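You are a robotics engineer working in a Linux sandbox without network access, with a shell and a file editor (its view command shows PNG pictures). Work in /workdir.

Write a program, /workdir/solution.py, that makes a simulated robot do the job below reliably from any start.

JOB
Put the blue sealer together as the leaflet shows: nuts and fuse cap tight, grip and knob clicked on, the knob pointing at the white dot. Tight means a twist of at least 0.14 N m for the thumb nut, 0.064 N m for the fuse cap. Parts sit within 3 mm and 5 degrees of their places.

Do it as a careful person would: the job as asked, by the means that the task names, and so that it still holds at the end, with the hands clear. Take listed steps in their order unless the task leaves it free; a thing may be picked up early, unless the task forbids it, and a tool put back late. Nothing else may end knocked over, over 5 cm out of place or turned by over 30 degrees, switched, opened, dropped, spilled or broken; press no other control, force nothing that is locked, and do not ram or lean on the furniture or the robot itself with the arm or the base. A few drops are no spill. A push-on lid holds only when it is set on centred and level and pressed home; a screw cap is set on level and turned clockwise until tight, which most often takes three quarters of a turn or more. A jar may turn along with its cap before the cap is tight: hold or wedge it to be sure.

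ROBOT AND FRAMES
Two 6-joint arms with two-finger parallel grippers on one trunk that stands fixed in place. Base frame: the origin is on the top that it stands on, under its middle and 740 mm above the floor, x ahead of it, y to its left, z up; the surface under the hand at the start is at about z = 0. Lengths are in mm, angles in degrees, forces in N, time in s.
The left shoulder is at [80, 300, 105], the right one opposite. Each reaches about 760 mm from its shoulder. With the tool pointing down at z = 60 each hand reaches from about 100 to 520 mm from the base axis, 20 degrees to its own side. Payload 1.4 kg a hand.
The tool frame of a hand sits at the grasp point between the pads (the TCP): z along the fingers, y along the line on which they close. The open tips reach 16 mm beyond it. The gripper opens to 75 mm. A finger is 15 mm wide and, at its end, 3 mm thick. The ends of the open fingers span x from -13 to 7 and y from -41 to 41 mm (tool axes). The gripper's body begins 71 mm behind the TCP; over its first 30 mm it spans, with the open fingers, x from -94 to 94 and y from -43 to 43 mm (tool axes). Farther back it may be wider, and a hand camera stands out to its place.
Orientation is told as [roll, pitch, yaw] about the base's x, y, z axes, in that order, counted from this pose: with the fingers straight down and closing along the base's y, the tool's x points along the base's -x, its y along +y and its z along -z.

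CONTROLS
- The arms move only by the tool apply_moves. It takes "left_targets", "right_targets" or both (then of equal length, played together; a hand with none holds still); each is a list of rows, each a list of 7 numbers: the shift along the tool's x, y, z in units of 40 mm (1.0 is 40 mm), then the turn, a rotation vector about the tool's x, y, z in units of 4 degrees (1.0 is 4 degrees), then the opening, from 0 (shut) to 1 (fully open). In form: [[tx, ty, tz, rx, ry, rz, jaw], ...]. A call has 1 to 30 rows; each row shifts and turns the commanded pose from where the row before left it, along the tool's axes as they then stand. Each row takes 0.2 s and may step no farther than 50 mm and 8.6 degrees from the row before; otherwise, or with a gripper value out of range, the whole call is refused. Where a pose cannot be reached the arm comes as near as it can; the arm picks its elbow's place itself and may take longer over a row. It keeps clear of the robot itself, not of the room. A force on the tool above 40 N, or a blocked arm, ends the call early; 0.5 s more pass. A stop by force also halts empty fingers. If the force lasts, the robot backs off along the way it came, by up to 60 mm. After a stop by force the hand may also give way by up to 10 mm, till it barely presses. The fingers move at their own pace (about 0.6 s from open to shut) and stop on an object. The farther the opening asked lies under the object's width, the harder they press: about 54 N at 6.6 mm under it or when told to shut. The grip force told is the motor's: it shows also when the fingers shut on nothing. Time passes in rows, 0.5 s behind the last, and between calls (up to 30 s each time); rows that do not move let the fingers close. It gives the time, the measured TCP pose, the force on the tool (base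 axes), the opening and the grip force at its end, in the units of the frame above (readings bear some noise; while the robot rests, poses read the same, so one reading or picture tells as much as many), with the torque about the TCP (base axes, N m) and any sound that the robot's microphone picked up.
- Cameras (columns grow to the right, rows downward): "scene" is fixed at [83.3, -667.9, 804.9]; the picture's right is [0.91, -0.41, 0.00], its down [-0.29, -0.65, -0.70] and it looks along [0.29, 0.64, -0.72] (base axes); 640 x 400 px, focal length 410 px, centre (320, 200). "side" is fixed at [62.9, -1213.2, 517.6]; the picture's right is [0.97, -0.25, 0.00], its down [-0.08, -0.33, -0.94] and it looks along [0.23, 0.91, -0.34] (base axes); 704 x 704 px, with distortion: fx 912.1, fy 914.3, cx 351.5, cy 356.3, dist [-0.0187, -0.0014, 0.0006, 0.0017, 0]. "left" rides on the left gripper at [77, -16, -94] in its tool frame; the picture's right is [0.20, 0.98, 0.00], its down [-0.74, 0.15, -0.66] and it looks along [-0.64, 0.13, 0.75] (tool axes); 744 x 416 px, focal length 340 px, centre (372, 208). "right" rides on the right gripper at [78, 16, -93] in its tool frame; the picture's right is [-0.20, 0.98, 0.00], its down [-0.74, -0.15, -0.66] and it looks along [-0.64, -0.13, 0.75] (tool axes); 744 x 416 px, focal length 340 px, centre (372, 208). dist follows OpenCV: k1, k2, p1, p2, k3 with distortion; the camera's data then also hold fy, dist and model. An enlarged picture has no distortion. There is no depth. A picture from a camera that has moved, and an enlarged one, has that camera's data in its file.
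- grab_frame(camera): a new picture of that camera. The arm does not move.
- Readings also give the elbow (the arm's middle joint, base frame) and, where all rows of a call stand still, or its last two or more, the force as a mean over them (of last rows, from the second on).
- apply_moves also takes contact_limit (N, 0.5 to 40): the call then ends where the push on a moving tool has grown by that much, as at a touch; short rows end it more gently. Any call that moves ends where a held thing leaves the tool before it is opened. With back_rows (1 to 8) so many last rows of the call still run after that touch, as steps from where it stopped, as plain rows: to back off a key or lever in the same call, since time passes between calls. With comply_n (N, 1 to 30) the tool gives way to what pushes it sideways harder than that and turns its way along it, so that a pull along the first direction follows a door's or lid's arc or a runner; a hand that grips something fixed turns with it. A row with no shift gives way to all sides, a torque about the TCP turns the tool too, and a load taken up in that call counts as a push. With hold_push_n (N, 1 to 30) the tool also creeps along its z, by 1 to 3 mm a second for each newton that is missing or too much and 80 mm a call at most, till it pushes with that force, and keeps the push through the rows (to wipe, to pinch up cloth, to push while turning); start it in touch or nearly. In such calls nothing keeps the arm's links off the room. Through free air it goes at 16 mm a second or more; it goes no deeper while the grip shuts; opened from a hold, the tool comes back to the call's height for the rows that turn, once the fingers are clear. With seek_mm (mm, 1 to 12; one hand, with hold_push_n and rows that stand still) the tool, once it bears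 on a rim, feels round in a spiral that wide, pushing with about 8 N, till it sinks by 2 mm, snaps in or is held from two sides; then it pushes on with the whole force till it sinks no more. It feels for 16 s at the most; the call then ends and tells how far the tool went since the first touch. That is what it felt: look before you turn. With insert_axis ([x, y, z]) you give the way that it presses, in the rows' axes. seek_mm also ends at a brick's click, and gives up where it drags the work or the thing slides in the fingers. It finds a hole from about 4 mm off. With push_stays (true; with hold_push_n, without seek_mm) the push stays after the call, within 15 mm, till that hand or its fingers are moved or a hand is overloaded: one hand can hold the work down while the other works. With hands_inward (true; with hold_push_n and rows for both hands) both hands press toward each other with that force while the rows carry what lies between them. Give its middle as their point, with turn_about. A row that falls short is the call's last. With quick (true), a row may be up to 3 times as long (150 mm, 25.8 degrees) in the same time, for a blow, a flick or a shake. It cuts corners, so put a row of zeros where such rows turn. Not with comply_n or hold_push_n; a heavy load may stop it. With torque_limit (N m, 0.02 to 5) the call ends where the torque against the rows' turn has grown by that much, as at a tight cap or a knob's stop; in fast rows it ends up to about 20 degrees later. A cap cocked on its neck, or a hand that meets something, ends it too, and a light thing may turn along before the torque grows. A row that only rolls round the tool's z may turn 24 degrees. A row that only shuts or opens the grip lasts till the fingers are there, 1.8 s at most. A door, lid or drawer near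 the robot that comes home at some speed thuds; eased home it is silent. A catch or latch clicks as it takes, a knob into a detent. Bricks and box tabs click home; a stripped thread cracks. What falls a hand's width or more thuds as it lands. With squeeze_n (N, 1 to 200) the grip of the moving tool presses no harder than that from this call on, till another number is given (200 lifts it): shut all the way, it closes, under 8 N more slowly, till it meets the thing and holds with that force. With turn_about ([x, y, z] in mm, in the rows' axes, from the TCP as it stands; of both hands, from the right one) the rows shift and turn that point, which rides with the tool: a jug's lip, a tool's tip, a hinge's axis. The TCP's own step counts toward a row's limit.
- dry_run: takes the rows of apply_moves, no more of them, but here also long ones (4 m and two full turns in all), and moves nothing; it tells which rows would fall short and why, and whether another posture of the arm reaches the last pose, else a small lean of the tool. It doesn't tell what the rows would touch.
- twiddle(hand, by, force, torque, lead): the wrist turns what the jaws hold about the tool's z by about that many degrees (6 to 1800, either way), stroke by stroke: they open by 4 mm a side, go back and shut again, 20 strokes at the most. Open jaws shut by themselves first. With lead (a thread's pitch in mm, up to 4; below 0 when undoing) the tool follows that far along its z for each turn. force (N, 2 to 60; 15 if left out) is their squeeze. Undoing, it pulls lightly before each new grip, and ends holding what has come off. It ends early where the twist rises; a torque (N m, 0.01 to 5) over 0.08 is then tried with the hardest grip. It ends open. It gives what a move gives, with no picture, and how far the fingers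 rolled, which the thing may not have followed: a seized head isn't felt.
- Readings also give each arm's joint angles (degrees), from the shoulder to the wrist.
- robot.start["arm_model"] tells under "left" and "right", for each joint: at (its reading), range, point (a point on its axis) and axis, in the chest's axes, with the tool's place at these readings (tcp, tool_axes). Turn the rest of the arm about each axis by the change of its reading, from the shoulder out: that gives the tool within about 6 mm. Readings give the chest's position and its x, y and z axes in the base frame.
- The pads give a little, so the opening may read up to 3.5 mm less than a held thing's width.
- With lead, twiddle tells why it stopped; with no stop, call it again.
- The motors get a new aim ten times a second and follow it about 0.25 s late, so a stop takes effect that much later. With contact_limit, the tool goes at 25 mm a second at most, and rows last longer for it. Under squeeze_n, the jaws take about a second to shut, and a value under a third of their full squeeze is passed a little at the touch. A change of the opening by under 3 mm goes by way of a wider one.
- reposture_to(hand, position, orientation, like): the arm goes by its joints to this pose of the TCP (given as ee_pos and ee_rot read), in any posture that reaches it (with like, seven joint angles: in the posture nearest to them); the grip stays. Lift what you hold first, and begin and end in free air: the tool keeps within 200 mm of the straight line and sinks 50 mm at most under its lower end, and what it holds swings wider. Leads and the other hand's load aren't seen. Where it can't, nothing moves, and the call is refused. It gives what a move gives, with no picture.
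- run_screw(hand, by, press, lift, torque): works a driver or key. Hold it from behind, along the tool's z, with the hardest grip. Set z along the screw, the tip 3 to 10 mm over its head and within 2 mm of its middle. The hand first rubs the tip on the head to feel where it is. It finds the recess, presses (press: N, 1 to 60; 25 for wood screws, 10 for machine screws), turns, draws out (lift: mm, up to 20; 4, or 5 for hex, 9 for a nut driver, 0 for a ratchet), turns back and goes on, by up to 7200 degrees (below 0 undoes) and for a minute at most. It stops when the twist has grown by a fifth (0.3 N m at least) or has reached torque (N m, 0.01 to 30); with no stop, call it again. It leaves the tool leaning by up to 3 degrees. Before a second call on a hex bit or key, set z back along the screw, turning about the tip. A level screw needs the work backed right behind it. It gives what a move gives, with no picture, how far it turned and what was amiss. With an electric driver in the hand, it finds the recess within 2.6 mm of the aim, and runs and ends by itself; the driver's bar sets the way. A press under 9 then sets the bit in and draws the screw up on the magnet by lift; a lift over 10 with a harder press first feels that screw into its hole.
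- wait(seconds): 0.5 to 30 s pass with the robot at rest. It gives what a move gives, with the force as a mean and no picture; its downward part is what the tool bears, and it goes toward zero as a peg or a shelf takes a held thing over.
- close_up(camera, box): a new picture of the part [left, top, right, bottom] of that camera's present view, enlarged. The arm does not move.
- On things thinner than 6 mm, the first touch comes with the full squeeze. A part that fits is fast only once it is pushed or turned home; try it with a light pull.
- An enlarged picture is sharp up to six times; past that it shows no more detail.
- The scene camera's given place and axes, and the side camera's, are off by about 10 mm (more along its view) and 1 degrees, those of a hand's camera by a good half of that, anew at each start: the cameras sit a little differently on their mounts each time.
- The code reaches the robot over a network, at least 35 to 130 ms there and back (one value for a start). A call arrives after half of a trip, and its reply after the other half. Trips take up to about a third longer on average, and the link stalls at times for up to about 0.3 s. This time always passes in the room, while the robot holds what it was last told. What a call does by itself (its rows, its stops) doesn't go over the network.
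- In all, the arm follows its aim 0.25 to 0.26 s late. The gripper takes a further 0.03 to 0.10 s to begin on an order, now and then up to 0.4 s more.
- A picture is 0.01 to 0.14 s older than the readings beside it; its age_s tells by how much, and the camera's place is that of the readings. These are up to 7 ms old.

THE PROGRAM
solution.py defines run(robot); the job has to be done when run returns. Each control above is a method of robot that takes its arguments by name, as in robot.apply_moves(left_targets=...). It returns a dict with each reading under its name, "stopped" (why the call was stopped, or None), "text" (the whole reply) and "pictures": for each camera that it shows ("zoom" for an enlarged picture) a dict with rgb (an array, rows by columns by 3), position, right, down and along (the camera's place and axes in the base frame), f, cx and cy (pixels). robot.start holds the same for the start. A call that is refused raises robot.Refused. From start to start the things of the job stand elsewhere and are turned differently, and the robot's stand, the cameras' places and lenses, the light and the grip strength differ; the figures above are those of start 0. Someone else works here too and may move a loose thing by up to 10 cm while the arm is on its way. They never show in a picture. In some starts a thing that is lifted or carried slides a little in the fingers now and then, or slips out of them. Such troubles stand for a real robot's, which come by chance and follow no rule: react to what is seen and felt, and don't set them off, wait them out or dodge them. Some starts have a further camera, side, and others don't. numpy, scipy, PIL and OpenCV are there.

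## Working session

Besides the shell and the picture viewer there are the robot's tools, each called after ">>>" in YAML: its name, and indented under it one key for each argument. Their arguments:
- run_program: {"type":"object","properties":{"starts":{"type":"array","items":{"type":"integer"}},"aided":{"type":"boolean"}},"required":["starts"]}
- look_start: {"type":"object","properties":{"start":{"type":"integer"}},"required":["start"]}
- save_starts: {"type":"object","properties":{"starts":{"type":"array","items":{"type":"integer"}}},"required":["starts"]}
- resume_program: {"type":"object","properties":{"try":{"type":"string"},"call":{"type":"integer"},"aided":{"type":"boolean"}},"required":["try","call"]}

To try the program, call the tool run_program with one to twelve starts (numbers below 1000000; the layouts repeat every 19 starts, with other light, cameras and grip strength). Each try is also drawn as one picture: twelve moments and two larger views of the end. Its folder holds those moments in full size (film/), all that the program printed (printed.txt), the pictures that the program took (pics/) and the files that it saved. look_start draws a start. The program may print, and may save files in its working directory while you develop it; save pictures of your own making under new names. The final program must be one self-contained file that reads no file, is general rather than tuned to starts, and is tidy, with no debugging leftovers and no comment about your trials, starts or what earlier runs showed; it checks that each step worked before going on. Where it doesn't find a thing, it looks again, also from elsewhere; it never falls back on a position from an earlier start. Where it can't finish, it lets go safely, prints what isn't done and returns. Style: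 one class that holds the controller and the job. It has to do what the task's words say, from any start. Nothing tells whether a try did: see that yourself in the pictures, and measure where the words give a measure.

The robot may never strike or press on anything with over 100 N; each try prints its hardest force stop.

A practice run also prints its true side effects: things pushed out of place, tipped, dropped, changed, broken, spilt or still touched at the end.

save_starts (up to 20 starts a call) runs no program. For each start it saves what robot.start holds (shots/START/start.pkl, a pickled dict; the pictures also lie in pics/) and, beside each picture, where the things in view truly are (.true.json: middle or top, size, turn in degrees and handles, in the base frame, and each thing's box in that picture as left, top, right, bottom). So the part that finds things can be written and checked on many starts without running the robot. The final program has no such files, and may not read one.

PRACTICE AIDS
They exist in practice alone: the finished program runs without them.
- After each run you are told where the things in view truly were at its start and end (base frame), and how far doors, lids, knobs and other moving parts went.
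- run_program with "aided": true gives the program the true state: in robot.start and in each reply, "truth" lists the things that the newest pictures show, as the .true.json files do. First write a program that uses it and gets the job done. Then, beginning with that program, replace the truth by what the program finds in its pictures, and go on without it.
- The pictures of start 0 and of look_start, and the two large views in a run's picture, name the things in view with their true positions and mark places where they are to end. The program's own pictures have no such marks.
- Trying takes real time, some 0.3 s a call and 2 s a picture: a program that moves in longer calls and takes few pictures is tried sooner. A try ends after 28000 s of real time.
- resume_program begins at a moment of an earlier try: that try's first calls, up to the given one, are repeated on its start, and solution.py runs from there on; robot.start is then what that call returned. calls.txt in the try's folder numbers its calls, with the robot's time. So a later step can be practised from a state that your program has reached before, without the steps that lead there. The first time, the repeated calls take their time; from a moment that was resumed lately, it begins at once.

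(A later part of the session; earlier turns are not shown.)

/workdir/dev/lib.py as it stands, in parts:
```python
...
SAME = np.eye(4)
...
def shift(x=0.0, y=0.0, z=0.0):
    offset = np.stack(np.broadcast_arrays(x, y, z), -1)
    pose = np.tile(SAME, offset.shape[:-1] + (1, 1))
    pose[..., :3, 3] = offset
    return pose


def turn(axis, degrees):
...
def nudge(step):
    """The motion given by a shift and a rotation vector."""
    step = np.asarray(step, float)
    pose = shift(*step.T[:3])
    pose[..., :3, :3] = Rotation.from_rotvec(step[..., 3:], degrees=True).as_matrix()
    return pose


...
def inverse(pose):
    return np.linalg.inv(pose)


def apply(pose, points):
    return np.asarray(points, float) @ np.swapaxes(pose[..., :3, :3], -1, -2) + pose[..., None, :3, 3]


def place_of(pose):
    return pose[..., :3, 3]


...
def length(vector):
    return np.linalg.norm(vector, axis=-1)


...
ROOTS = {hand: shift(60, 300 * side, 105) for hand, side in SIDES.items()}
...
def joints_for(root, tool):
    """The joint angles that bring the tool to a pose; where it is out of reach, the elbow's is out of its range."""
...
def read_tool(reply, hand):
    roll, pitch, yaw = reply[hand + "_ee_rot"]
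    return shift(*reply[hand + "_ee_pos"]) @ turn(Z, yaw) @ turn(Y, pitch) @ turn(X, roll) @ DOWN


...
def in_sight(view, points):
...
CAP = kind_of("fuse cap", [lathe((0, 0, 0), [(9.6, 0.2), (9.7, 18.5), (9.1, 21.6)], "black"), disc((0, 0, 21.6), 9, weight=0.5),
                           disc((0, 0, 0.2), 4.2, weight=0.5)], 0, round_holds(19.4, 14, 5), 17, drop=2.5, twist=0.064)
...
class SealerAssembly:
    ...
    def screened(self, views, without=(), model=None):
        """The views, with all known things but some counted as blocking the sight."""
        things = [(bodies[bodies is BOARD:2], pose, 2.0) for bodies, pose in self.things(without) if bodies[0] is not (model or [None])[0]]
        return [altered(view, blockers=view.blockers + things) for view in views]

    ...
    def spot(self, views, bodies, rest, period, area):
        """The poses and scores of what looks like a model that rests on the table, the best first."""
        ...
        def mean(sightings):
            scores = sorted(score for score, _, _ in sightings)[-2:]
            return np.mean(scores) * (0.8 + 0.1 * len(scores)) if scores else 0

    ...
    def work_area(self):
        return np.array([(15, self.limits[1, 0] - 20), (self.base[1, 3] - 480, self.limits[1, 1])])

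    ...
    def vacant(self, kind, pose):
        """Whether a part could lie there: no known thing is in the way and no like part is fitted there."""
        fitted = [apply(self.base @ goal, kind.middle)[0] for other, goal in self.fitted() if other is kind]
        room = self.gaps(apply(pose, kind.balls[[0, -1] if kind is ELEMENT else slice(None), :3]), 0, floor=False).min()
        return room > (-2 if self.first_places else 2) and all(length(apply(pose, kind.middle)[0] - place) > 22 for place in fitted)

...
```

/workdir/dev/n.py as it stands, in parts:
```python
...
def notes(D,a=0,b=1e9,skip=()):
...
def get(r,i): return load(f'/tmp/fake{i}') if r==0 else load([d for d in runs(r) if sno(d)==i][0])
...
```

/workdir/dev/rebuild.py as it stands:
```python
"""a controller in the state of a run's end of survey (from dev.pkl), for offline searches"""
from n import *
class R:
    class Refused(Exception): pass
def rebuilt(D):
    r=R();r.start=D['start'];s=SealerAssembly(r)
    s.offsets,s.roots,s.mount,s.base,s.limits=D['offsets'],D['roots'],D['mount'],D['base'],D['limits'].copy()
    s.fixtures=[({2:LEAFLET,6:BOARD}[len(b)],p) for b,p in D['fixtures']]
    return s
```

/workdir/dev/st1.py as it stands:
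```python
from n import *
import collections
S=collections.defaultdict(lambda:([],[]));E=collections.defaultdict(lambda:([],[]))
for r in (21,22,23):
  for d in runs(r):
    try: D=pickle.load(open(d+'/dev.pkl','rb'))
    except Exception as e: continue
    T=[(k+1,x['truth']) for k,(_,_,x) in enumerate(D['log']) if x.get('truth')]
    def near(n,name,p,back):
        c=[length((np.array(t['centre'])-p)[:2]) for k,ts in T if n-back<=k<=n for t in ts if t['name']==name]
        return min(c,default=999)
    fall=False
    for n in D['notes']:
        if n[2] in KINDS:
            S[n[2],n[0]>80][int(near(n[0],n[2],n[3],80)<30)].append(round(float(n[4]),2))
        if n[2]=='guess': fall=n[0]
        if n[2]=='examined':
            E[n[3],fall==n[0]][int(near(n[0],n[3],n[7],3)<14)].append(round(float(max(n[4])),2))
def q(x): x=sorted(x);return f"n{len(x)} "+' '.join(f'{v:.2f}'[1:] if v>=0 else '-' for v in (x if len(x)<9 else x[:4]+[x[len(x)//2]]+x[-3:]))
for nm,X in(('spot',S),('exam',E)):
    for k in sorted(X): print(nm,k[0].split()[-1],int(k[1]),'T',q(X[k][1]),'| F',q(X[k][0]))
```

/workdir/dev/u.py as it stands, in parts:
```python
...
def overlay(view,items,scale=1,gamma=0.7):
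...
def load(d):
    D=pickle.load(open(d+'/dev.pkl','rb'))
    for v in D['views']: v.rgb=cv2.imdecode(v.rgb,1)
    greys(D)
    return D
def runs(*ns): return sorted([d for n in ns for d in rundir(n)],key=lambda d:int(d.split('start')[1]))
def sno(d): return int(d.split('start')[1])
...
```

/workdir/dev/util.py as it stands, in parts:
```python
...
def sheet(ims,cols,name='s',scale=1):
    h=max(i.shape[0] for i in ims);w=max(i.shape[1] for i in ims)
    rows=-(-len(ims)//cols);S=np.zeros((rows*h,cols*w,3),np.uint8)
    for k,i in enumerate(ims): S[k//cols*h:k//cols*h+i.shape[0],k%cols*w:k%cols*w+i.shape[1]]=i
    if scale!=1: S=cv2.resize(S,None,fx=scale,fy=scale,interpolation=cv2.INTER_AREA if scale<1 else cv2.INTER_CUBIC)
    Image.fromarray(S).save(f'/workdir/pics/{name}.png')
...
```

```bash
cd /workdir/dev; export OMP_NUM_THREADS=1; sed -i 's/for r in (21,22,23):/for r in (22,23,24):/; s/x\[:4\]+\[x\[len(x)\/\/2\]\]+x\[-3:\]/x[:6]+[x[len(x)\/\/2]]+x[-4:]/; s/len(x)<9/len(x)<12/' st1.py; python st1.py; python - <<'E'
from n import *
D=get(24,38)
for n in D['notes']:
    if n[2]=='fuse cap' and n[0]<1070: print(n[0],n[3],round(n[4],2))
notes(D,975,1015,('base',))
E
```

```text
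spot strip 0 T n72 .61 .61 .62 .63 .63 .63 .75 .82 .87 .90 .95 | F n123 .06 .08 .13 .14 .16 .16 .35 .55 .60 .66 .70
spot strip 1 T n176 - .04 .05 .07 .08 .09 .46 .87 .87 .88 .90 | F n1837 - - - - - - .16 .75 .76 .79 .79
spot fuse 1 T n1 .53 | F n0 
spot cap 0 T n40 .37 .46 .74 .77 .78 .80 .90 .93 .93 .94 .94 | F n140 .05 .07 .08 .08 .09 .09 .32 .71 .72 .74 .76
spot cap 1 T n0  | F n24 .11 .34 .35 .44 .47 .49 .55 .61 .62 .63 .65
spot element 0 T n48 .05 .28 .42 .51 .52 .52 .74 .83 .83 .84 .86 | F n105 .00 .01 .03 .03 .04 .04 .14 .42 .43 .44 .57
spot element 1 T n6 .46 .48 .55 .65 .68 .81 | F n1 .52
spot pin 0 T n44 .11 .13 .16 .16 .26 .36 .79 .89 .91 .92 .93 | F n322 .03 .03 .05 .05 .05 .05 .22 .66 .67 .68 .86
spot pin 1 T n176 - - - - - - .23 .80 .82 .82 .83 | F n6640 - - - - - - .14 .64 .65 .66 .82
spot bar 0 T n38 .31 .32 .41 .55 .58 .64 .78 .90 .90 .91 .91 | F n155 .00 .00 .00 .01 .01 .04 .29 .53 .57 .58 .62
spot bar 1 T n4 .56 .79 .80 .86 | F n92 .13 .16 .18 .21 .21 .23 .36 .51 .52 .54 .61
spot grip 0 T n47 .16 .51 .52 .55 .69 .71 .94 .98 .98 .98 .98 | F n138 .04 .05 .05 .06 .06 .07 .17 .49 .52 .55 .57
spot grip 1 T n19 - - .04 .05 .05 .05 .07 .34 .35 .64 .83 | F n53 .02 .03 .03 .04 .04 .04 .07 .15 .17 .21 .29
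spot arm 0 T n61 .47 .48 .49 .50 .50 .51 .66 .76 .77 .79 .85 | F n48 .00 0.00 .00 .00 .01 .01 .05 .09 .09 .11 .11
spot arm 1 T n4 .60 .64 .73 .82 | F n0 
spot cover 0 T n36 .71 .74 .74 .77 .77 .79 .83 .88 .88 .89 .90 | F n132 - .00 .00 .02 .04 .04 .22 .38 .39 .42 .46
spot cover 1 T n16 .03 .06 .21 .30 .45 .48 .61 .70 .80 .88 .89 | F n77 .01 .02 .02 .02 .02 .03 .10 .38 .41 .42 .56
spot nut 0 T n145 .29 .29 .32 .54 .54 .60 .91 .95 .96 .96 .97 | F n129 .04 .06 .07 .07 .08 .08 .12 .18 .21 .21 .22
spot nut 1 T n145 .00 .01 .02 .02 .03 .03 .51 .91 .92 .93 .96 | F n519 - - - .00 .00 .00 .09 .52 .59 .67 .75
spot knob 0 T n41 .54 .57 .63 .65 .65 .65 .76 .81 .81 .82 .83 | F n142 .02 .02 .03 .04 .07 .08 .17 .35 .36 .44 .45
exam strip 0 T n101 .38 .39 .48 .50 .53 .54 .75 .93 .93 .94 .94 | F n7 .00 .02 .13 .65 .85 .86 .95
exam strip 1 T n32 .32 .50 .53 .54 .54 .57 .68 .83 .83 .85 .91 | F n14 .18 .19 .26 .28 .32 .32 .39 .50 .59 .62 .71
exam fuse 0 T n32 .30 .30 .32 .38 .40 .46 .66 .70 .71 .71 .75 | F n0 
exam cap 0 T n37 .50 .53 .53 .54 .55 .56 .67 .78 .78 .85 .90 | F n4 .45 .46 .51 .51
exam cap 1 T n0  | F n10 .16 .44 .49 .50 .51 .52 .54 .58 .61 .71
exam element 0 T n40 .29 .37 .59 .62 .63 .64 .85 .89 .89 .90 .90 | F n2 .12 .62
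exam element 1 T n2 .81 .85 | F n0 
exam pin 0 T n48 .47 .57 .58 .58 .59 .62 .78 .86 .87 .87 .88 | F n6 .01 .02 .02 .09 .29 .42
exam pin 1 T n25 .45 .57 .58 .63 .64 .65 .73 .83 .83 .87 .88 | F n52 .10 .11 .11 .11 .12 .12 .22 .33 .33 .34 .34
exam bar 0 T n45 .54 .61 .63 .64 .65 .67 .85 .92 .92 .93 .93 | F n2 .41 .64
exam bar 1 T n5 .63 .79 .80 .89 .90 | F n25 .16 .21 .23 .24 .26 .27 .36 .46 .46 .49 .53
exam grip 0 T n39 .53 .53 .58 .62 .65 .68 .84 .94 .96 .97 .97 | F n0 
exam grip 1 T n4 .64 .67 .81 .95 | F n0 
exam arm 0 T n40 .38 .49 .50 .52 .53 .55 .74 .91 .91 .92 .98 | F n0 
exam arm 1 T n1 .81 | F n0 
exam cover 0 T n40 .70 .73 .74 .74 .77 .79 .87 .94 .94 .94 .94 | F n2 .00 .34
exam cover 1 T n8 .36 .36 .39 .69 .71 .75 .83 .86 | F n0 
exam nut 0 T n144 .19 .23 .26 .29 .32 .37 .90 .96 .98 .98 .98 | F n5 .00 .00 .00 .00 .01
exam nut 1 T n23 .20 .34 .41 .43 .45 .47 .77 .91 .92 .92 .93 | F n2 .08 .09
exam knob 0 T n34 .55 .58 .71 .71 .74 .75 .79 .82 .83 .83 .84 | F n0 
47 [221.5 160.   -0.2] 0.67
1039 [233.1 100.9   9.7] 0.65
1039 [232.8  89.4  -0.2] 0.63
1039 [227.9  88.7   9.7] 0.61
1039 [239.5  81.2   9.7] 0.59
1039 [237.4  90.   21.6] 0.58
1039 [248.4  92.6   9.7] 0.5
1039 [115.4 176.    9.7] 0.49
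1039 [283.2 121.1  85.6] 0.47
1039 [404.1 157.8  73.7] 0.44
1039 [128.2 176.5  21.6] 0.35
1039 [ 71.7 216.9   9.7] 0.34
1039 [128.6 163.6   9.7] 0.11
976 1365 inspect timer knob 0.81 [-0.1 -0.1  0.2  0.4  0.8 -0. ] [0.81, 0.84]
976 1365 done timer knob True
979 1371 examined fuse cap [0.46] [218.3 161.5  10.7] [ 0. -0.  1.]
979 1371 plan fuse cap left 0.56 True False 1.0 False
981 1374 before fuse cap 0.54 [-0.6  0.8 -0.  -0.3 -0.1 -2. ] 981
   arr | 0.8
985 1382 table -2.35 -0.04
   arr | 1.2
989 1388 gripped fuse cap 15.0 [ 1.3  0.1 -0.5 -0.1  0.3  0. ]
997 1396 load fuse cap 0.33 [-0.2  1.2 -2.   0.   1.3  0. ] [0.37, 0.33]
    miss [39.9  1.9] [-1.8 -0.5 39.9 -0.2  0.8 -0.8]
   arr | 1.0 0.8
1003 1400 load fuse cap 0.28 [-0.8  0.8  0.7 -0.  -0.8 -0. ] [0.16, 0.39]
1008 1406 load fuse cap 0.15 [-0.6  0.9  0.3  0.  -0.4  0. ] [0.1, 0.2]
1013 1415 load fuse cap 0.17 [ 0.1  0.7 -0.6 -0.  -0.9  0. ] [0.09, 0.24]
1013 1415 setback Setback('the fuse cap does not sit in the fingers as it should')
```

```bash
cd /workdir/dev; export OMP_NUM_THREADS=1; python - <<'E'
from rebuild import *
D=get(24,38);s=rebuilt(D)
V={v.n:v for v in D['views']}
P=shift(232,-365,0)
ims=[overlay(V[979],[(CAP.bodies,shift(218.3,161.5))]),V[997].rgb]
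views=[v for v in D['views'] if v.n<=47]
for v in views:
    if in_sight(v,np.array([[232,-365,10.]]))[0]:
        print(v.n);ims.append(overlay(v,[(CAP.bodies,P)]))
print(s.work_area())
for g,sc in s.spot(s.screened(views),CAP.bodies,SAME,0,s.work_area())[:5]: print(place_of(g),round(sc,2),s.vacant(CAP,g))
sheet(ims[:6],2,'s',0.8)
E
```

```text
30
36
41
43
[[  15.   674.9]
 [-422.1  431.6]]
[ 231.9 -366.     0. ] 0.66 True
[222.4 160.8  -0. ] 0.65 True
[ 80.5 209.2   0. ] 0.5 True
[ 254.8 -231.5   -0. ] 0.47 True
[ 258.6 -172.2    0. ] 0.4 True
```

View /workdir/pics/s.png

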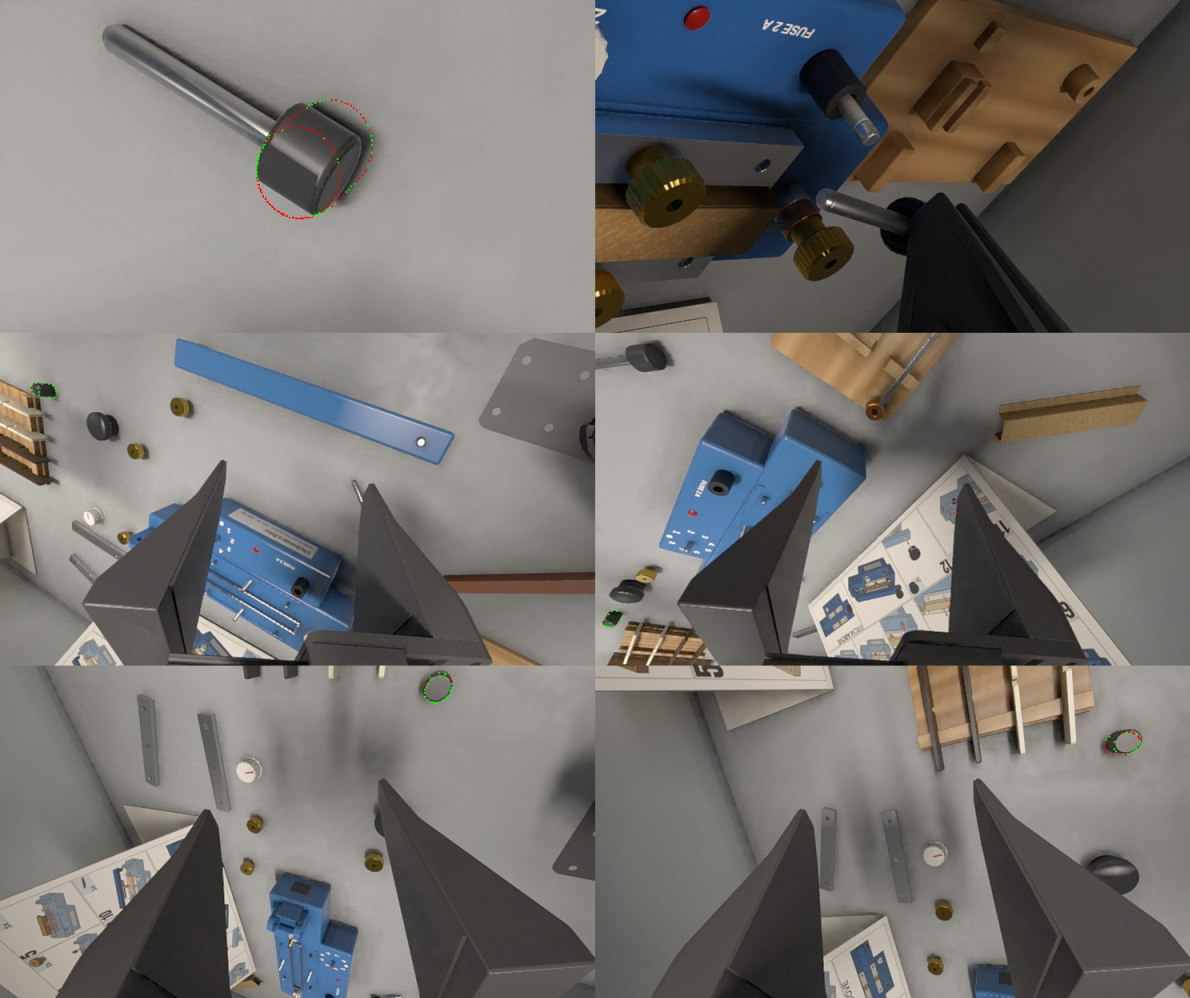

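```bash
cd /workdir/dev; export OMP_NUM_THREADS=1; python - <<'E'
from n import *
# when did the cover move?
for st in (44,43):
    D=get(24,st);last=None;dn={n[0]:n[3] for n in D['notes'] if n[2]=='done'}
    for i,(name,k,r) in enumerate(D['log'],1):
        if i in dn: print('  done',i,dn[i])
        T=r.get('truth') or []
        B=[t for t in T if t['name']=='sealer base'];P=[t for t in T if t['name']=='strip cover']
        if B and P:
            base=shift(*B[0]['centre'][:2])@turn(Z,B[0]['yaw'])@shift(-20,24,50);p=apply(inverse(base),[P[0]['centre']])[0]
            if last is None or length(p-last)>1.6: print(st,i,p.round(1),B[0]['centre'],B[0]['yaw']);last=p
E
```

```text
44 1 [-303.7   77.4  -42. ] [408.0, -2.0, 45.0] -88.0
  done 121 insulating bar
  done 263 heating element
  done 382 thumb nut
  done 501 thumb nut
44 511 [-303.7   75.4  -42. ] [409.0, -2.0, 45.0] -88.0
44 515 [-303.7   75.4  -30. ] [409.0, -2.0, 45.0] -88.0
44 516 [-303.8   74.4   -9. ] [409.0, -2.0, 45.0] -88.0
44 517 [-7.3 -2.  50. ] [409.0, -2.0, 45.0] -88.0
44 523 [ 0.8 -0.3 34. ] [409.0, -2.0, 45.0] -88.0
44 524 [ 4.8 -1.5 31. ] [409.0, -2.0, 45.0] -88.0
44 525 [ 2.8 -1.4 29. ] [409.0, -2.0, 45.0] -88.0
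44 532 [ 0.8  0.7 33. ] [409.0, -2.0, 45.0] -88.0
44 533 [ 0.8  0.7 30. ] [409.0, -2.0, 45.0] -88.0
44 534 [ 1.8 -0.4 29. ] [409.0, -2.0, 45.0] -88.0
44 535 [ 0.8  0.7 34. ] [409.0, -2.0, 45.0] -88.0
44 537 [ 0.8  0.7 29. ] [409.0, -2.0, 45.0] -88.0
44 542 [ 0.8  0.7 23. ] [409.0, -2.0, 45.0] -88.0
44 547 [ 0.9  1.7 13. ] [409.0, -2.0, 45.0] -88.0
44 558 [-1.2 -0.2  9. ] [409.0, -2.0, 45.0] -88.0
44 563 [-0.1  0.7 10. ] [409.0, -2.0, 45.0] -88.0
44 568 [ 0.8 -0.3  8. ] [409.0, -2.0, 45.0] -88.0
  done 575 strip cover
  done 632 clamp strip
  done 690 clamp strip
44 750 [2.8 0.6 8. ] [409.0, -2.0, 45.0] -88.0
44 758 [8.8 0.4 8. ] [409.0, -2.0, 45.0] -88.0
44 762 [10.8  0.3  8. ] [409.0, -2.0, 45.0] -88.0
44 770 [12.8  0.3  8. ] [409.0, -2.0, 45.0] -88.0
44 778 [15.8  0.2  8. ] [409.0, -2.0, 45.0] -88.0
44 796 [11.8 -0.7  9. ] [409.0, -2.0, 45.0] -88.0
44 798 [15.8 -0.8  8. ] [409.0, -2.0, 45.0] -88.0
  done 876 thumb nut
  done 1003 thumb nut
  done 1168 fuse
  done 1222 timer knob
  done 1394 fuse cap
  done 1451 pressure arm
  done 1549 hinge pin
  done 1732 palm grip
43 1 [-261.  141.  -42.] [409.0, 231.0, 45.0] -90.0
  done 113 insulating bar
  done 158 heating element
  done 286 thumb nut
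  done 394 thumb nut
43 405 [-262.  138.  -42.] [410.0, 231.0, 45.0] -90.0
43 411 [-261.  141.  -42.] [410.0, 231.0, 45.0] -90.0
43 412 [-261.  141.  -22.] [410.0, 231.0, 45.0] -90.0
43 413 [-260.  139.    4.] [410.0, 231.0, 45.0] -90.0
43 414 [-1. -1. 46.] [410.0, 231.0, 45.0] -90.0
43 420 [ 1. -2. 33.] [410.0, 231.0, 45.0] -90.0
43 421 [ 2. -1. 31.] [410.0, 231.0, 45.0] -90.0
43 426 [-1.  0. 32.] [410.0, 231.0, 45.0] -90.0
43 433 [ 0.  0. 21.] [410.0, 231.0, 45.0] -90.0
43 438 [ 0.  0. 10.] [410.0, 231.0, 45.0] -90.0
43 448 [0. 0. 8.] [410.0, 231.0, 45.0] -90.0
  done 455 strip cover
  done 500 clamp strip
  done 562 clamp strip
  done 711 thumb nut
43 852 [-0.9  0.3 12. ] [406.0, 234.0, 50.0] -92.0
43 853 [-0.2  1.2  8. ] [387.0, 150.0, 45.0] -99.0
43 875 [-1.4 -0.4 15. ] [375.0, 227.0, 51.0] 4.0
43 879 [-0.8  0.1  9. ] [377.0, 228.0, 45.0] 3.0
43 1046 [-1.6  0.4 13. ] [265.0, 209.0, 50.0] 1.0
43 1051 [-1.   0.1  8. ] [265.0, 163.0, 45.0] -21.0
43 1057 [-6.1 -0.4  8. ] [253.0, 142.0, 45.0] -33.0
43 1157 [-6.5 -0.8 10. ] [255.0, 143.0, 46.0] -34.0
43 1158 [-5.1 -1.4 16. ] [258.0, 146.0, 51.0] -36.0
43 1164 [-5.9 -0.5  8. ] [334.0, 122.0, 45.0] -61.0
```

```bash
cd /workdir/dev; export OMP_NUM_THREADS=1; python tr.py 24 44 712 812 nut cover | cut -c1-230
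```

```text
712 close_up  cover[431, 19, 58]y-88t0 nut[435, -73, 75]y-83t0 nut[429, 111, 75]y-79t0 nut[458, 21, 101]y1t1 nut[296, -241, 9]y-164t0
      > load thumb nut 0.92 [ 0.  -0.2 -0.5 -0.   0.7  0. ] [0.89, 0.96]
      > misses 32.48 1.55 [ 0.9  1.3 32.5  0.9  0.2  0.4]
713 r 5 1041 [454.  26. 103.] [  0. -22.  21.] [-0.  0. -1.] 20.7     nut[458, 22, 82]y1t1
714 r 5 1043 [454.  23.  99.] [  0. -21.  21.] [1. 0. 0.] 20.7     nut[458, 19, 78]y1t0
715 r 5 1044 [454.  23. 102.] [  0. -22.  21.] [-1. -1. -1.] 20.7     nut[457, 19, 82]y1t1
      > load thumb nut 0.92 [ 0.1 -0.1 -0.1  0.  -0.6 -0. ] [0.88, 0.95]
      > misses 13.26 0.78 [-0.  -0.8 13.3 -0.  -0.4  0.1]
720 r 5 1047 [454.  24.  95.] [  0. -21.  21.] [3. 2. 3.] 20.7     nut[457, 20, 73]y1t0
      > load thumb nut 0.92 [ 0.  -0.1  0.  -0.1  0.8  0. ] [0.89, 0.95]
      > misses 5.1 0.11 [-0.1 -0.   5.1 -0.   0.9 -0. ]
725 r 1 1048 [454.  23.  95.] [  0. -22.  21.] [3. 2. 4.] 20.7    
726 r 1 1050 [454.  23.  95.] [  0. -22.  21.] [1. 2. 0.] 29.8    
727 r 5 1051 [449.  22. 108.] [  0. -23.  21.] [-0. -1. -2.] 29.8    
728 r 3 1052 [439.  19. 135.] [  1. -23.  21.] [-1. -2. -1.] 29.8    
729 r 1 1053 [439.  19. 138.] [  1. -23.  21.] [1. 2. 1.] 75.2    
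      > inspect thumb nut 0.94 [ 0.4  0.2  4.8 -0.6  0.5  0.6] [0.9, 0.91]
      > strokes left 13 [20.  19.4]
734 r 11 1059 [ 223. -298.  244.] [ -3. -40.   5.] [-1.  1.  1.] 75.2    
735 l 10 1061 [452.  39. 121.] [ -0. -14. -32.] [-3.  2. -0.] 32.0    
736 l 1 1062 [454.  37. 120.] [ -0. -15. -32.] [ 0. -0.  0.] 75.0    
      > inspect thumb nut 0.93 [-0.1 -0.   5.3 -0.1  0.  -0. ] [0.9]
739 l 2 1064 [458.  32. 114.] [  0. -14. -32.] [0. 0. 0.] 32.1    
740 l 5 1065 [458.  32. 101.] [  0. -14. -32.] [-1.  0.  0.] 32.1    
741 l 3 1066 [459.  30.  94.] [  1. -15. -32.] [ 1. -1.  1.] 32.1    
742 l 3 1068 [458.  29.  88.] [  5. -17.  11.] [-3.  2. -1.] 32.1    
743 l 1 1069 [459.  28.  90.] [  5. -17.  11.] [-0.  0. -0.] 21.5    
744 l 4 1070 [456.  38.  78.] [ -5. -14. -75.] [-3.  2.  0.] 21.4     nut[457, 20, 73]y-86t0
      > stroke 12 0.0 21.4 [-3.  -3.7  4.4]
745 l 1 1071 [460.  35.  86.] [ -4. -15. -75.] [ 2. -1.  1.] 32.2    
746 l 5 1073 [460.  27.  90.] [  4. -18.  12.] [ 2. -2.  1.] 32.2     cover[433, 17, 58]y-88t0
747 l 1 1075 [460.  28.  89.] [  4. -18.  12.] [-0.  1. -0.] 21.2    
748 l 4 1076 [457.  36.  79.] [ -5. -14. -75.] [ 1. -0.  0.] 21.2     nut[457, 20, 73]y-177t0
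      > stroke 12 0.06 21.2 [-1.4 -2.9  5.3]
749 l 1 1077 [460.  35.  86.] [ -4. -15. -76.] [ 1. -1.  0.] 31.8    
750 l 5 1079 [459.  29.  89.] [  4. -17.  12.] [-1.  1. -0.] 31.8     cover[433, 16, 58]y-88t0
751 l 1 1080 [459.  29.  90.] [  4. -17.  12.] [-1. -1. -1.] 21.4    
752 l 4 1082 [453.  40.  74.] [ -6. -12. -75.] [0. 0. 0.] 20.5     nut[457, 20, 73]y102t0
      > stroke 12 0.02 20.5 [-5.5 -7.5 -1.3]
753 l 1 1083 [459.  34.  84.] [ -5. -15. -76.] [ 2. -2.  2.] 32.7    
754 l 5 1085 [458.  27.  94.] [  4. -18.  12.] [1. 0. 1.] 32.7     cover[433, 15, 58]y-88t0 nut[457, 20, 73]y106t0
755 l 1 1086 [458.  28.  94.] [  4. -18.  12.] [-2.  2. -0.] 21.0    
756 l 4 1088 [454.  39.  81.] [ -6. -13. -75.] [-3.  1. -1.] 21.0     nut[457, 20, 73]y17t0
      > stroke 12 0.07 21.0 [-4.7 -5.6  6.6]
757 l 1 1089 [460.  35.  85.] [ -4. -14. -76.] [ 2. -2.  0.] 32.1    
758 l 5 1091 [457.  31.  83.] [  6. -16.  11.] [-2.  1. -1.] 32.1     cover[433, 10, 58]y-88t0 nut[457, 20, 73]y18t0
759 l 1 1093 [459.  28.  89.] [  5. -17.  12.] [ 1. -0.  1.] 20.7    
760 l 4 1094 [459.  36.  84.] [ -4. -14. -75.] [-3.  1. -3.] 20.6     nut[457, 20, 72]y-74t0
      > stroke 12 0.04 20.6 [-1.  -0.3 10.3]
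761 l 1 1095 [461.  34.  89.] [ -4. -16. -76.] [ 2. -0.  0.] 32.5    
762 l 5 1097 [459.  28.  88.] [  5. -17.  12.] [ 2. -1.  2.] 32.5     cover[433, 8, 58]y-88t0 nut[457, 20, 72]y-71t0
763 l 1 1099 [460.  28.  87.] [  4. -17.  12.] [0. 1. 0.] 21.0    
764 l 4 1100 [458.  36.  78.] [ -5. -14. -75.] [-2.  2.  1.] 20.9     nut[457, 20, 72]y-159t0
      > stroke 12 0.02 20.9 [-1.5 -2.   4.2]
765 l 1 1101 [461.  34.  86.] [ -4. -15. -76.] [ 2. -2.  0.] 32.1     nut[457, 20, 72]y-160t0
766 l 5 1103 [460.  28.  89.] [  4. -17.  12.] [ 2. -2.  1.] 32.1     cover[433, 7, 58]y-88t0
767 l 1 1104 [461.  28.  89.] [  4. -17.  12.] [ 1. -1. -1.] 21.3    
768 l 4 1106 [458.  35.  81.] [ -5. -14. -75.] [ 1. -1.  0.] 21.3     nut[457, 20, 72]y110t0
      > stroke 12 0.07 21.3 [-0.2 -1.2  7.8]
769 l 1 1106 [460.  35.  85.] [ -4. -15. -75.] [ 1. -1.  0.] 32.0    
770 l 5 1108 [457.  29.  87.] [  5. -17.  11.] [-2.  1. -2.] 32.0     cover[433, 6, 58]y-88t0 nut[457, 20, 72]y113t0
771 l 1 1110 [460.  28.  88.] [  4. -17.  12.] [-0.  0. -0.] 21.0    
772 l 4 1112 [459.  36.  82.] [ -4. -14. -75.] [-4.  1.  0.] 20.6     nut[457, 20, 72]y30t0
      > stroke 12 0.05 20.6 [-0.8 -0.6  8.2]
773 l 1 1113 [462.  33.  89.] [ -4. -16. -76.] [ 2. -2.  1.] 32.5     nut[457, 20, 72]y29t0
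774 l 5 1114 [461.  27.  91.] [  4. -18.  12.] [ 3. -2.  1.] 32.5     cover[433, 5, 58]y-88t0
775 l 1 1116 [460.  28.  90.] [  4. -18.  12.] [-0.  1. -2.] 21.4    
776 l 4 1118 [457.  36.  80.] [ -5. -14. -75.] [-3.  2.  0.] 21.4     nut[457, 20, 72]y-61t0
      > stroke 12 0.05 21.4 [-1.6 -3.   6.6]
777 l 1 1119 [460.  34.  84.] [ -5. -15. -76.] [ 2. -2.  2.] 32.1    
778 l 5 1120 [458.  29.  91.] [  5. -17.  11.] [-2.  1. -0.] 32.2     cover[433, 3, 58]y-88t0 nut[457, 20, 72]y-60t0
779 l 1 1122 [459.  28.  90.] [  4. -17.  12.] [1. 0. 0.] 20.6    
780 l 4 1124 [458.  36.  82.] [ -5. -14. -75.] [-3.  2.  0.] 20.6     nut[457, 20, 71]y-149t0
      > stroke 12 0.02 20.6 [-1.5 -1.7  8.1]
781 l 1 1125 [460.  35.  84.] [ -4. -15. -75.] [ 2. -1.  1.] 32.6    
782 l 5 1126 [457.  29.  90.] [  4. -17.  11.] [-2.  2.  0.] 32.6     nut[457, 20, 71]y-147t0
783 l 1 1128 [459.  28.  86.] [  4. -17.  12.] [-0.  1. -0.] 21.8    
784 l 4 1129 [455.  39.  75.] [ -6. -12. -75.] [-4.  3. -1.] 21.5     nut[457, 20, 71]y124t0
      > stroke 12 0.07 21.5 [-4.6 -4.7  0.5]
785 l 1 1130 [464.  32.  94.] [ -3. -16. -76.] [ 2. -2.  2.] 32.6    
786 l 5 1132 [459.  29.  88.] [  4. -17.  12.] [-0.  0.  0.] 32.6     nut[457, 20, 71]y125t0
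787 l 1 1133 [460.  29.  88.] [  4. -18.  12.] [ 2. -1.  1.] 20.5    
788 l 4 1134 [454.  38.  75.] [ -6. -12. -75.] [-4.  1. -0.] 20.5     nut[457, 20, 71]y33t0
      > stroke 12 0.06 20.5 [-3.4 -6.   0.7]
789 l 1 1135 [462.  34.  91.] [ -4. -16. -75.] [ 2. -1.  1.] 32.5    
790 l 5 1137 [458.  29.  91.] [  5. -17.  12.] [-3.  2. -0.] 32.5     nut[457, 20, 71]y37t0
791 l 1 1138 [461.  28.  88.] [  4. -17.  12.] [1. 0. 1.] 21.2    
792 l 4 1140 [456.  37.  75.] [ -6. -13. -74.] [ 1. -1. -0.] 21.2     nut[457, 20, 71]y-51t0
      > stroke 12 0.06 21.2 [-2.8 -4.1  0.7]
793 l 1 1141 [462.  33.  84.] [ -4. -15. -75.] [ 2. -1.  1.] 32.2    
794 l 5 1142 [458.  29.  84.] [  5. -16.  12.] [ 0.  0. -0.] 32.2     nut[457, 20, 71]y-52t0
795 l 1 1144 [461.  28.  84.] [  5. -17.  12.] [0. 1. 0.] 20.5    
796 l 4 1146 [460.  34.  77.] [ -5. -14. -75.] [ 2.  0. -1.] 20.4     cover[432, 7, 59]y-88t1 nut[457, 20, 71]y-142t0
      > stroke 12 0.05 20.4 [ 0.6 -0.2  3. ]
797 l 1 1146 [467.  32.  83.] [ -3. -15. -75.] [ 4. -2.  2.] 32.6     cover[432, 6, 59]y-88t1 nut[457, 20, 71]y-143t0
798 l 5 1148 [461.  26.  88.] [  4. -17.  12.] [ 1. -1.  1.] 32.7     cover[432, 3, 58]y-88t0 nut[457, 20, 71]y-119t0
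799 l 1 1150 [460.  28.  86.] [  5. -17.  12.] [ 0. -0. -0.] 21.5    
800 l 4 1151 [456.  37.  76.] [ -6. -13. -74.] [-1.  1. -1.] 21.5     nut[457, 20, 71]y151t0
      > stroke 12 0.03 21.5 [-2.8 -4.1  1.3]
801 l 1 1152 [463.  32.  94.] [ -3. -16. -76.] [ 2. -1.  1.] 32.3     nut[457, 20, 71]y150t0
802 l 5 1153 [458.  29.  88.] [  4. -17.  12.] [-2.  2.  0.] 32.3    
803 l 1 1155 [459.  29.  90.] [  4. -18.  12.] [0. 0. 0.] 20.7    
804 l 4 1157 [455.  38.  78.] [ -6. -13. -75.] [-4.  2.  0.] 20.6     nut[457, 20, 70]y66t0
      > stroke 12 0.01 20.6 [-3.3 -5.3  3.4]
805 l 1 1158 [461.  33.  82.] [ -4. -15. -75.] [ 2. -1.  2.] 32.2     nut[457, 20, 70]y65t0
806 l 5 1160 [459.  29.  88.] [  5. -17.  12.] [-2.  2. -0.] 32.2    
807 l 1 1161 [459.  28.  90.] [  4. -18.  12.] [ 1. -1. -0.] 21.4    
808 l 4 1163 [455.  38.  78.] [ -5. -13. -75.] [-2.  1.  0.] 21.4     nut[457, 20, 70]y-24t0
      > stroke 12 0.03 21.4 [-3.3 -4.5  4.3]
809 l 1 1164 [461.  33.  86.] [ -4. -15. -75.] [ 2. -2.  2.] 32.6    
810 l 5 1165 [459.  28.  89.] [  4. -17.  11.] [-2.  1. -1.] 32.6     nut[457, 20, 70]y-25t0
811 l 1 1167 [461.  28.  91.] [  4. -18.  12.] [ 0.  1. -0.] 20.2    
812 l 4 1169 [458.  35.  82.] [ -5. -14. -75.] [-3.  2.  0.] 20.5     nut[457, 20, 70]y-114t0
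      > stroke 12 0.05 20.5 [-0.2 -1.9  8.9]
```

```bash
cd /workdir/dev; export OMP_NUM_THREADS=1; python - <<'E'
from n import *
rows=[]
for d in runs(23,24):
    D=pickle.load(open(d+'/dev.pkl','rb'));cur=None
    for n in D['notes']:
        if n[2]=='strokes': cur=dict(st=sno(d),n=n[0],hand=n[3],L=n[4],tilt=n[5],P=[],R=[]);rows.append(cur)
        if n[2]=='stroke' and cur is not None and n[3]>=cur['L']-1:
            L=D['log'];h=cur['hand'];e=lambda k:np.array(L[k-1][2][h+'_ee_pos'])
            cur['P'].append(np.r_[e(n[0])-e(n[0]+1),e(n[0]-2)-e(n[0]-1)]);cur['R'].append(length(e(n[0])[:2]-place_of(ROOTS[h])[:2]))
rows=[r for r in rows if len(r['P'])>2]
rows.sort(key=lambda r:(round(r['tilt'].max()/4),np.mean(r['R'])))
import collections
G=collections.defaultdict(list)
for r in rows:
    P=np.array(r['P']);G[round(r['tilt'].max()/4)*4,int(np.mean(r['R'])//60*60)].append((r['L'],P[:,2].mean(),P[:,2].min(),P[:,5].mean(),P[:,5].min(),length(P[:,3:5]).max()))
for k,v in G.items(): v=np.array(v);print(k,len(v),'L',v[:,0].mean().round(),'end dz mean,min',v[:,1].mean().round(1),v[:,2].min().round(1),'ret dz',v[:,3].mean().round(1),v[:,4].min().round(1),'xy',v[:,5].max().round(1))
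E
```

```text
(0, 240) 1 L 32.0 end dz mean,min -0.1 -0.3 ret dz 0.1 0.0 xy 1.2
(0, 300) 32 L 32.0 end dz mean,min -0.2 -2.2 ret dz 0.3 -0.7 xy 3.0
(0, 360) 33 L 32.0 end dz mean,min -0.2 -4.3 ret dz 0.1 -0.9 xy 3.6
(4, 360) 6 L 32.0 end dz mean,min -0.1 -1.2 ret dz 0.1 -4.2 xy 18.9
(4, 420) 3 L 32.0 end dz mean,min 0.2 -0.4 ret dz -0.1 -1.2 xy 1.9
(8, 360) 1 L 31.0 end dz mean,min -0.2 -0.6 ret dz 0.1 -0.4 xy 2.5
(8, 420) 4 L 31.0 end dz mean,min -0.0 -1.1 ret dz -0.0 -1.6 xy 3.0
(12, 360) 12 L 29.0 end dz mean,min -0.4 -4.4 ret dz 0.1 -1.9 xy 4.6
(12, 420) 8 L 28.0 end dz mean,min -0.2 -3.3 ret dz -0.2 -2.6 xy 8.3
(20, 420) 1 L 13.0 end dz mean,min -8.3 -18.6 ret dz 0.4 -6.0 xy 3.8
```

```bash
cd /workdir/dev; export OMP_NUM_THREADS=1; python - <<'E'
from n import *
out=[]
for d in runs(23,24):
    D=pickle.load(open(d+'/dev.pkl','rb'));cur=None;L=D['log']
    for n in D['notes']:
        if n[2]=='strokes': cur=n;k=0
        if n[2]=='stroke' and cur is not None and n[3]>=cur[4]-1:
            k+=1
            if k==2:
                h=cur[3];T=read_tool(L[n[0]-2][2],h);rows=np.array(L[n[0]-1][1][h+'_targets'])[:,:6]*[40,40,40,4,4,4];Q=[joints_for(ROOTS[h],T)]
                for r in rows: T=T@nudge(r);Q.append(joints_for(ROOTS[h],T))
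                e=lambda k:np.array(L[k-1][2][h+'_ee_pos'])
                out.append((abs(np.diff(Q,axis=0))[1:,:5].max(0).round(1),sno(d),cur[4],cur[5].round(),(e(n[0])-e(n[0]+1)).round(1),Q[0][2].round()))
out.sort(key=lambda o:-np.nanmax(o[0]))
for o in out[:8]+out[20::20]: print(*o)
E
python tr.py 24 43 795 880 nut base | cut -c1-250
```

```text
[0.9 4.4 8.5 8.  7.8] 44 13 [20. 19.] [-2.9  1.4 -6.7] -60.0
[2.1 4.6 7.7 3.1 0.8] 45 32 [4. 4.] [-0.3 -0.5  0. ] -12.0
[2.1 4.5 7.6 3.  0.1] 44 32 [5. 5.] [0.  0.  0.1] -14.0
[2.2 4.3 6.9 2.7 0.4] 55 32 [5. 5.] [ 0.2 -0.5  0.8] -10.0
[2.2 4.2 6.8 2.6 0.4] 35 32 [5. 5.] [ 0.1 -0.9 -0.4] -6.0
[2.2 4.2 6.6 2.3 0.4] 41 32 [1. 1.] [ 0.  -0.4  0.1] -10.0
[2.2 4.3 6.6 2.4 0.1] 43 32 [0. 0.] [-0.7 -1.2 -1.2] -11.0
[2.2 4.2 6.6 2.6 0.4] 54 32 [5. 5.] [-0.1  0.   0.2] -6.0
[2.3 4.1 6.1 2.1 0. ] 36 32 [0. 0.] [ 0.1 -0.8  0.4] -5.0
[2.4 3.9 5.4 1.6 0. ] 54 32 [0. 0.] [ 0.5  0.1 -0.4] 4.0
[2.6 3.8 4.7 1.  0. ] 36 32 [0. 0.] [ 0.   0.  -0.2] 11.0
[0.6 1.1 1.  4.  3.7] 37 30 [10.  9.] [ 0.   0.2 -0.3] -28.0
[2.9 3.7 3.9 1.  0.1] 55 33 [0. 0.] [ 0.2 -0.1  0.1] 20.0
795 r 12 1248 [404.  27. 121.] [  4. -41. 102.] [2. 1. 0.] 74.9     base[410, 231, 45]y-90t0 nut[434, 343, 75]y108t0 nut[316, 101, 10]y-60t90 nut[434, 159, 75]y-145t0 nut[459, 251, 69]y135t0
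      > guess thumb nut
      > examined thumb nut [0.92] [316.6 101.   11. ] [-1.  0.  0.]
      > plan thumb nut right 11.37 True True 0.94 True
797 r 11 1255 [294.  98.  76.] [  2. -20.  30.] [0. 1. 1.] 61.0    
      > before thumb nut 0.86 [-0.   0.6 -0.4  0.4 -0.2  0. ] 798
799 r 3 1256 [298. 102.  70.] [  3. -22.  29.] [-1. -0.  1.] 34.9    
800 r 5 1258 [298. 105.  59.] [  3. -22.  30.] [-1. -2.  0.] 34.9    
801 r 5 1259 [306. 103.  47.] [  3. -21.  28.] [ 0.  0. -0.] 34.9    
802 r 9 1262 [313. 106.  27.] [  3. -21.  28.] [-0. -1. -0.] 34.9    
803 r 6 1264 [312. 107.  21.] [  2. -21.  28.] [-0. -0.  7.] 34.9    
      > table -0.09 0.04
804 r 5 1265 [305. 102.  49.] [  2. -21.  28.] [ 0. -0. -0.] 34.9    
805 r 5 1267 [307. 103.  46.] [  3. -21.  28.] [-0.  0.  1.] 34.9    
806 r 9 1269 [313. 106.  26.] [  2. -21.  28.] [-0. -1.  1.] 34.9    
807 r 1 1270 [313. 106.  25.] [  3. -21.  28.] [0. 1. 2.] 20.7     nut[315, 102, 10]y-60t90
      > gripped thumb nut 20.7 [ 0.1 -1.   1.7  0.1  0.   0.2]
808 r 5 1272 [313. 106.  36.] [  2. -20.  28.] [-0. -1. -1.] 20.7     nut[315, 101, 21]y-59t90
809 r 3 1273 [314. 106.  60.] [  2. -20.  28.] [-0.  1. -1.] 20.7     nut[315, 102, 45]y-58t91
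810 r 12 1276 [194. -64. 116.] [ 31. -42.  79.] [2. 1. 1.] 20.7     nut[191, -63, 102]y-21t68
811 l 22 1281 [208.  -3. 124.] [ 76. -31. 169.] [-0.  0.  0.] 60.7     nut[190, -64, 101]y-21t68
      > passing thumb nut 0.34 [-8.1 -8.4  4.5 -0.3  1.9 -2. ] 20.7
      > load thumb nut 0.86 [ 0.7 -0.1  0.4  0.   1.6  0. ] [0.89, 0.86]
816 l 3 1283 [203. -12. 111.] [ 78. -30. 170.] [0. 1. 1.] 34.7    
817 l 5 1284 [200. -24. 110.] [ 78. -29. 170.] [-1. -0.  0.] 34.7    
818 l 6 1286 [196. -35. 103.] [ 78. -30. 170.] [-0.  5.  1.] 34.7     nut[186, -72, 98]y-19t70
819 l 1 1287 [196. -36. 104.] [ 78. -30. 170.] [-1.  0.  0.] 0.2     nut[188, -69, 99]y-20t69
      > gripped thumb nut 0.2 [ 1.1 -4.1 -0.3  0.2  0.  -0.9]
      > setback Setback('the thumb nut was not caught')
820 l 1 1288 [195. -36. 102.] [ 77. -31. 170.] [ 0.  1. -2.] 10.1    
821 l 5 1290 [198. -24. 105.] [ 78. -30. 170.] [ 1. -1. -1.] 10.1    
822 l 3 1291 [206.   2. 111.] [ 78. -30. 170.] [ 1. -2. -1.] 10.1    
823 l 5 1293 [205.   2. 131.] [ 78. -30. 170.] [ 0. -0. -2.] 10.1    
824 l 22 1298 [223. 297. 233.] [ -2. -36.   0.] [ 1. -1. -2.] 10.1    
825 r 16 1302 [332. -59.  68.] [  3. -22.  -5.] [ 1.  0. -0.] 20.7     nut[335, -64, 55]y-98t88
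826 r 13 1305 [332. -59.  32.] [  3. -22.  -5.] [0. 0. 1.] 20.7     nut[334, -63, 19]y-98t88
827 r 1 1306 [332. -59.  31.] [  3. -22.  -5.] [-1.  0.  1.] 29.7     nut[328, -63, 10]y-149t62
828 r 5 1308 [322. -56.  54.] [  3. -22.  -4.] [ 0. -0.  0.] 29.7    
829 r 3 1309 [308. -53.  90.] [  3. -22.  -3.] [ 0.  0. -1.] 29.7    
830 r 4 1312 [296. -85. 126.] [  6.  -5. -22.] [2. 2. 1.] 74.7    
832 r 18 1317 [ 415. -124.  127.] [-12. -38. 104.] [-0.  0.  1.] 74.7    
      > guess thumb nut
      > examined thumb nut [0.41] [331.6 -63.1  11. ] [-1.  0.  0.]
834 r 12 1321 [311. -65. 208.] [-18.  31. 135.] [ 0. -1.  0.] 74.7    
836 r 4 1323 [ 301. -205.  209.] [-20.  15. 114.] [1. 0. 2.] 74.7    
838 r 16 1327 [ 224. -298.  249.] [  1. -38.   1.] [ 0.  0. -1.] 74.7    
839 l 14 1330 [344.  66. 137.] [ 23.   6. -88.] [-0.  1.  0.] 74.6    
841 l 4 1342 [433. 182. 149.] [ 19.  13. -86.] [-1.  2. -2.] 74.6    
843 l 20 1347 [441.  84. 144.] [-24. -40.  58.] [-0.  0. -0.] 74.6    
      > guess thumb nut
      > examined thumb nut [0.61] [435.9 163.7  78. ] [-1.  -0.  -0.1]
      > plan thumb nut left 18.0 True True 0.82 True
845 l 17 1355 [426. 194. 132.] [-11. -34. -58.] [-1. -0. -1.] 61.5    
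      > before thumb nut 0.44 [-0.3 -0.2 -2.5 -3.1  0.2  0.3] 846
847 l 3 1357 [428. 190. 115.] [-11. -34. -61.] [1. 1. 1.] 35.7    
848 l 5 1358 [428. 184. 107.] [-11. -34. -61.] [0. 0. 1.] 35.7    
849 l 9 1361 [432. 174.  89.] [-12. -34. -61.] [0. 0. 1.] 35.7    
      > table 66.21
850 l 1 1362 [429. 173.  89.] [-13. -34. -60.] [0. 1. 4.] 20.4    
      > gripped thumb nut 20.4 [ 1.  -1.3  0.2  0.8 -0.1 -0.5]
851 l 5 1363 [427. 175.  90.] [-13. -33. -61.] [ -3.  -3. -10.] 20.4     base[408, 232, 45]y-91t0 nut[434, 343, 75]y106t0 nut[431, 159, 75]y-146t0 nut[458, 251, 69]y134t0
852 l 3 1364 [424. 178.  98.] [-13. -31. -62.] [ -4.  -2. -11.] 20.3     base[406, 234, 50]y-92t2 nut[433, 346, 76]y106t2 nut[428, 163, 82]y-147t2 nut[456, 254, 72]y133t2
853 l 7 1366 [387.  43. 138.] [  2. -50. -61.] [ 1. -1.  1.] 0.0  stopped in row 7 (left hand): the held thing left the tool; the comman   base[387, 150, 45]y-99t0 nut[429, 257, 75]y98t0 nut[400, 75, 75]y-159t0 nut[440, 162, 69]y126t0
      > setback Setback('the thumb nut slipped out of the left hand')
855 l 14 1371 [329.  79. 194.] [  10.   25. -138.] [-1.  1. -0.] 75.0    
857 l 7 1373 [362.  90. 151.] [ 16.  15. -96.] [-1.  1.  0.] 75.0    
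859 l 14 1377 [221. 297. 236.] [ -1. -36.   1.] [ 0. -1.  1.] 75.0    
860 r 13 1380 [404. -87. 180.] [ 39.  39. -40.] [-3. -0.  0.] 74.7    
862 r 14 1394 [ 226. -295.  250.] [  1. -39.   1.] [1. 1. 1.] 74.7    
863 l 8 1396 [414.  84. 168.] [-27.   0.  28.] [-3.  0. -2.] 75.0    
865 l 10 1399 [379. 170. 122.] [-38. -30. -32.] [-0. -1. -1.] 75.0    
      > guess thumb nut
      > examined thumb nut [0.76] [402.1  75.7  76.2] [ 0.1 -0.   1. ]
      > plan thumb nut left 1.23 True False 1.0 False
867 l 11 1404 [393.  77. 137.] [   4.   -2. -102.] [ 0.  2. -1.] 60.9    
      > before thumb nut 0.76 [-1.6 -0.2  0.1 -0.6 -0.2 -0.7] 868
869 l 3 1405 [396.  77. 115.] [   3.   -1. -103.] [-1. -0. -0.] 34.9    
870 l 5 1407 [397.  76. 104.] [   3.   -1. -103.] [0. 0. 1.] 34.9    
871 l 6 1409 [399.  77.  92.] [   3.   -1. -103.] [-1.  0.  1.] 34.9    
      > table 66.89
872 l 1 1410 [399.  76.  91.] [   2.   -1. -103.] [ 0. -2.  4.] 21.1    
      > gripped thumb nut 21.1 [ 0.   0.5  0.1  0.4 -0.2 -0.2]
873 l 5 1411 [398.  77.  92.] [   1.   -1. -103.] [ 0.  3. -7.] 21.1    
874 l 3 1412 [398.  76.  93.] [  -2.    0. -103.] [ -2.   3. -14.] 20.6     base[388, 150, 45]y-99t0
875 l 23 1418 [441. 253. 106.] [-2. -6. 16.] [ 4.  1. -7.] 20.1     base[375, 227, 51]y4t3 nut[260, 242, 77]y-159t3 nut[444, 255, 86]y-53t3 nut[351, 274, 76]y-131t4
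876 r 17 1422 [471. 112. 175.] [-49. -30. 139.] [-3. -2. -0.] 74.7     nut[444, 255, 85]y-53t3 nut[351, 274, 75]y-131t3
878 close_up  nut[350, 274, 75]y-131t3
      > setback Setback('the base was not made out')
879 l 6 1425 [447. 255.  96.] [-1. -4. 17.] [ -2.   0. -12.] 19.8     base[377, 228, 45]y3t0 nut[264, 245, 75]y-159t0 nut[448, 256, 75]y-54t0 nut[354, 276, 69]y-132t0
880 r 18 1429 [ 224. -298.  250.] [  1. -38.   2.] [0. 0. 1.] 74.7     base[377, 228, 45]y4t0 nut[354, 276, 69]y-131t0
```

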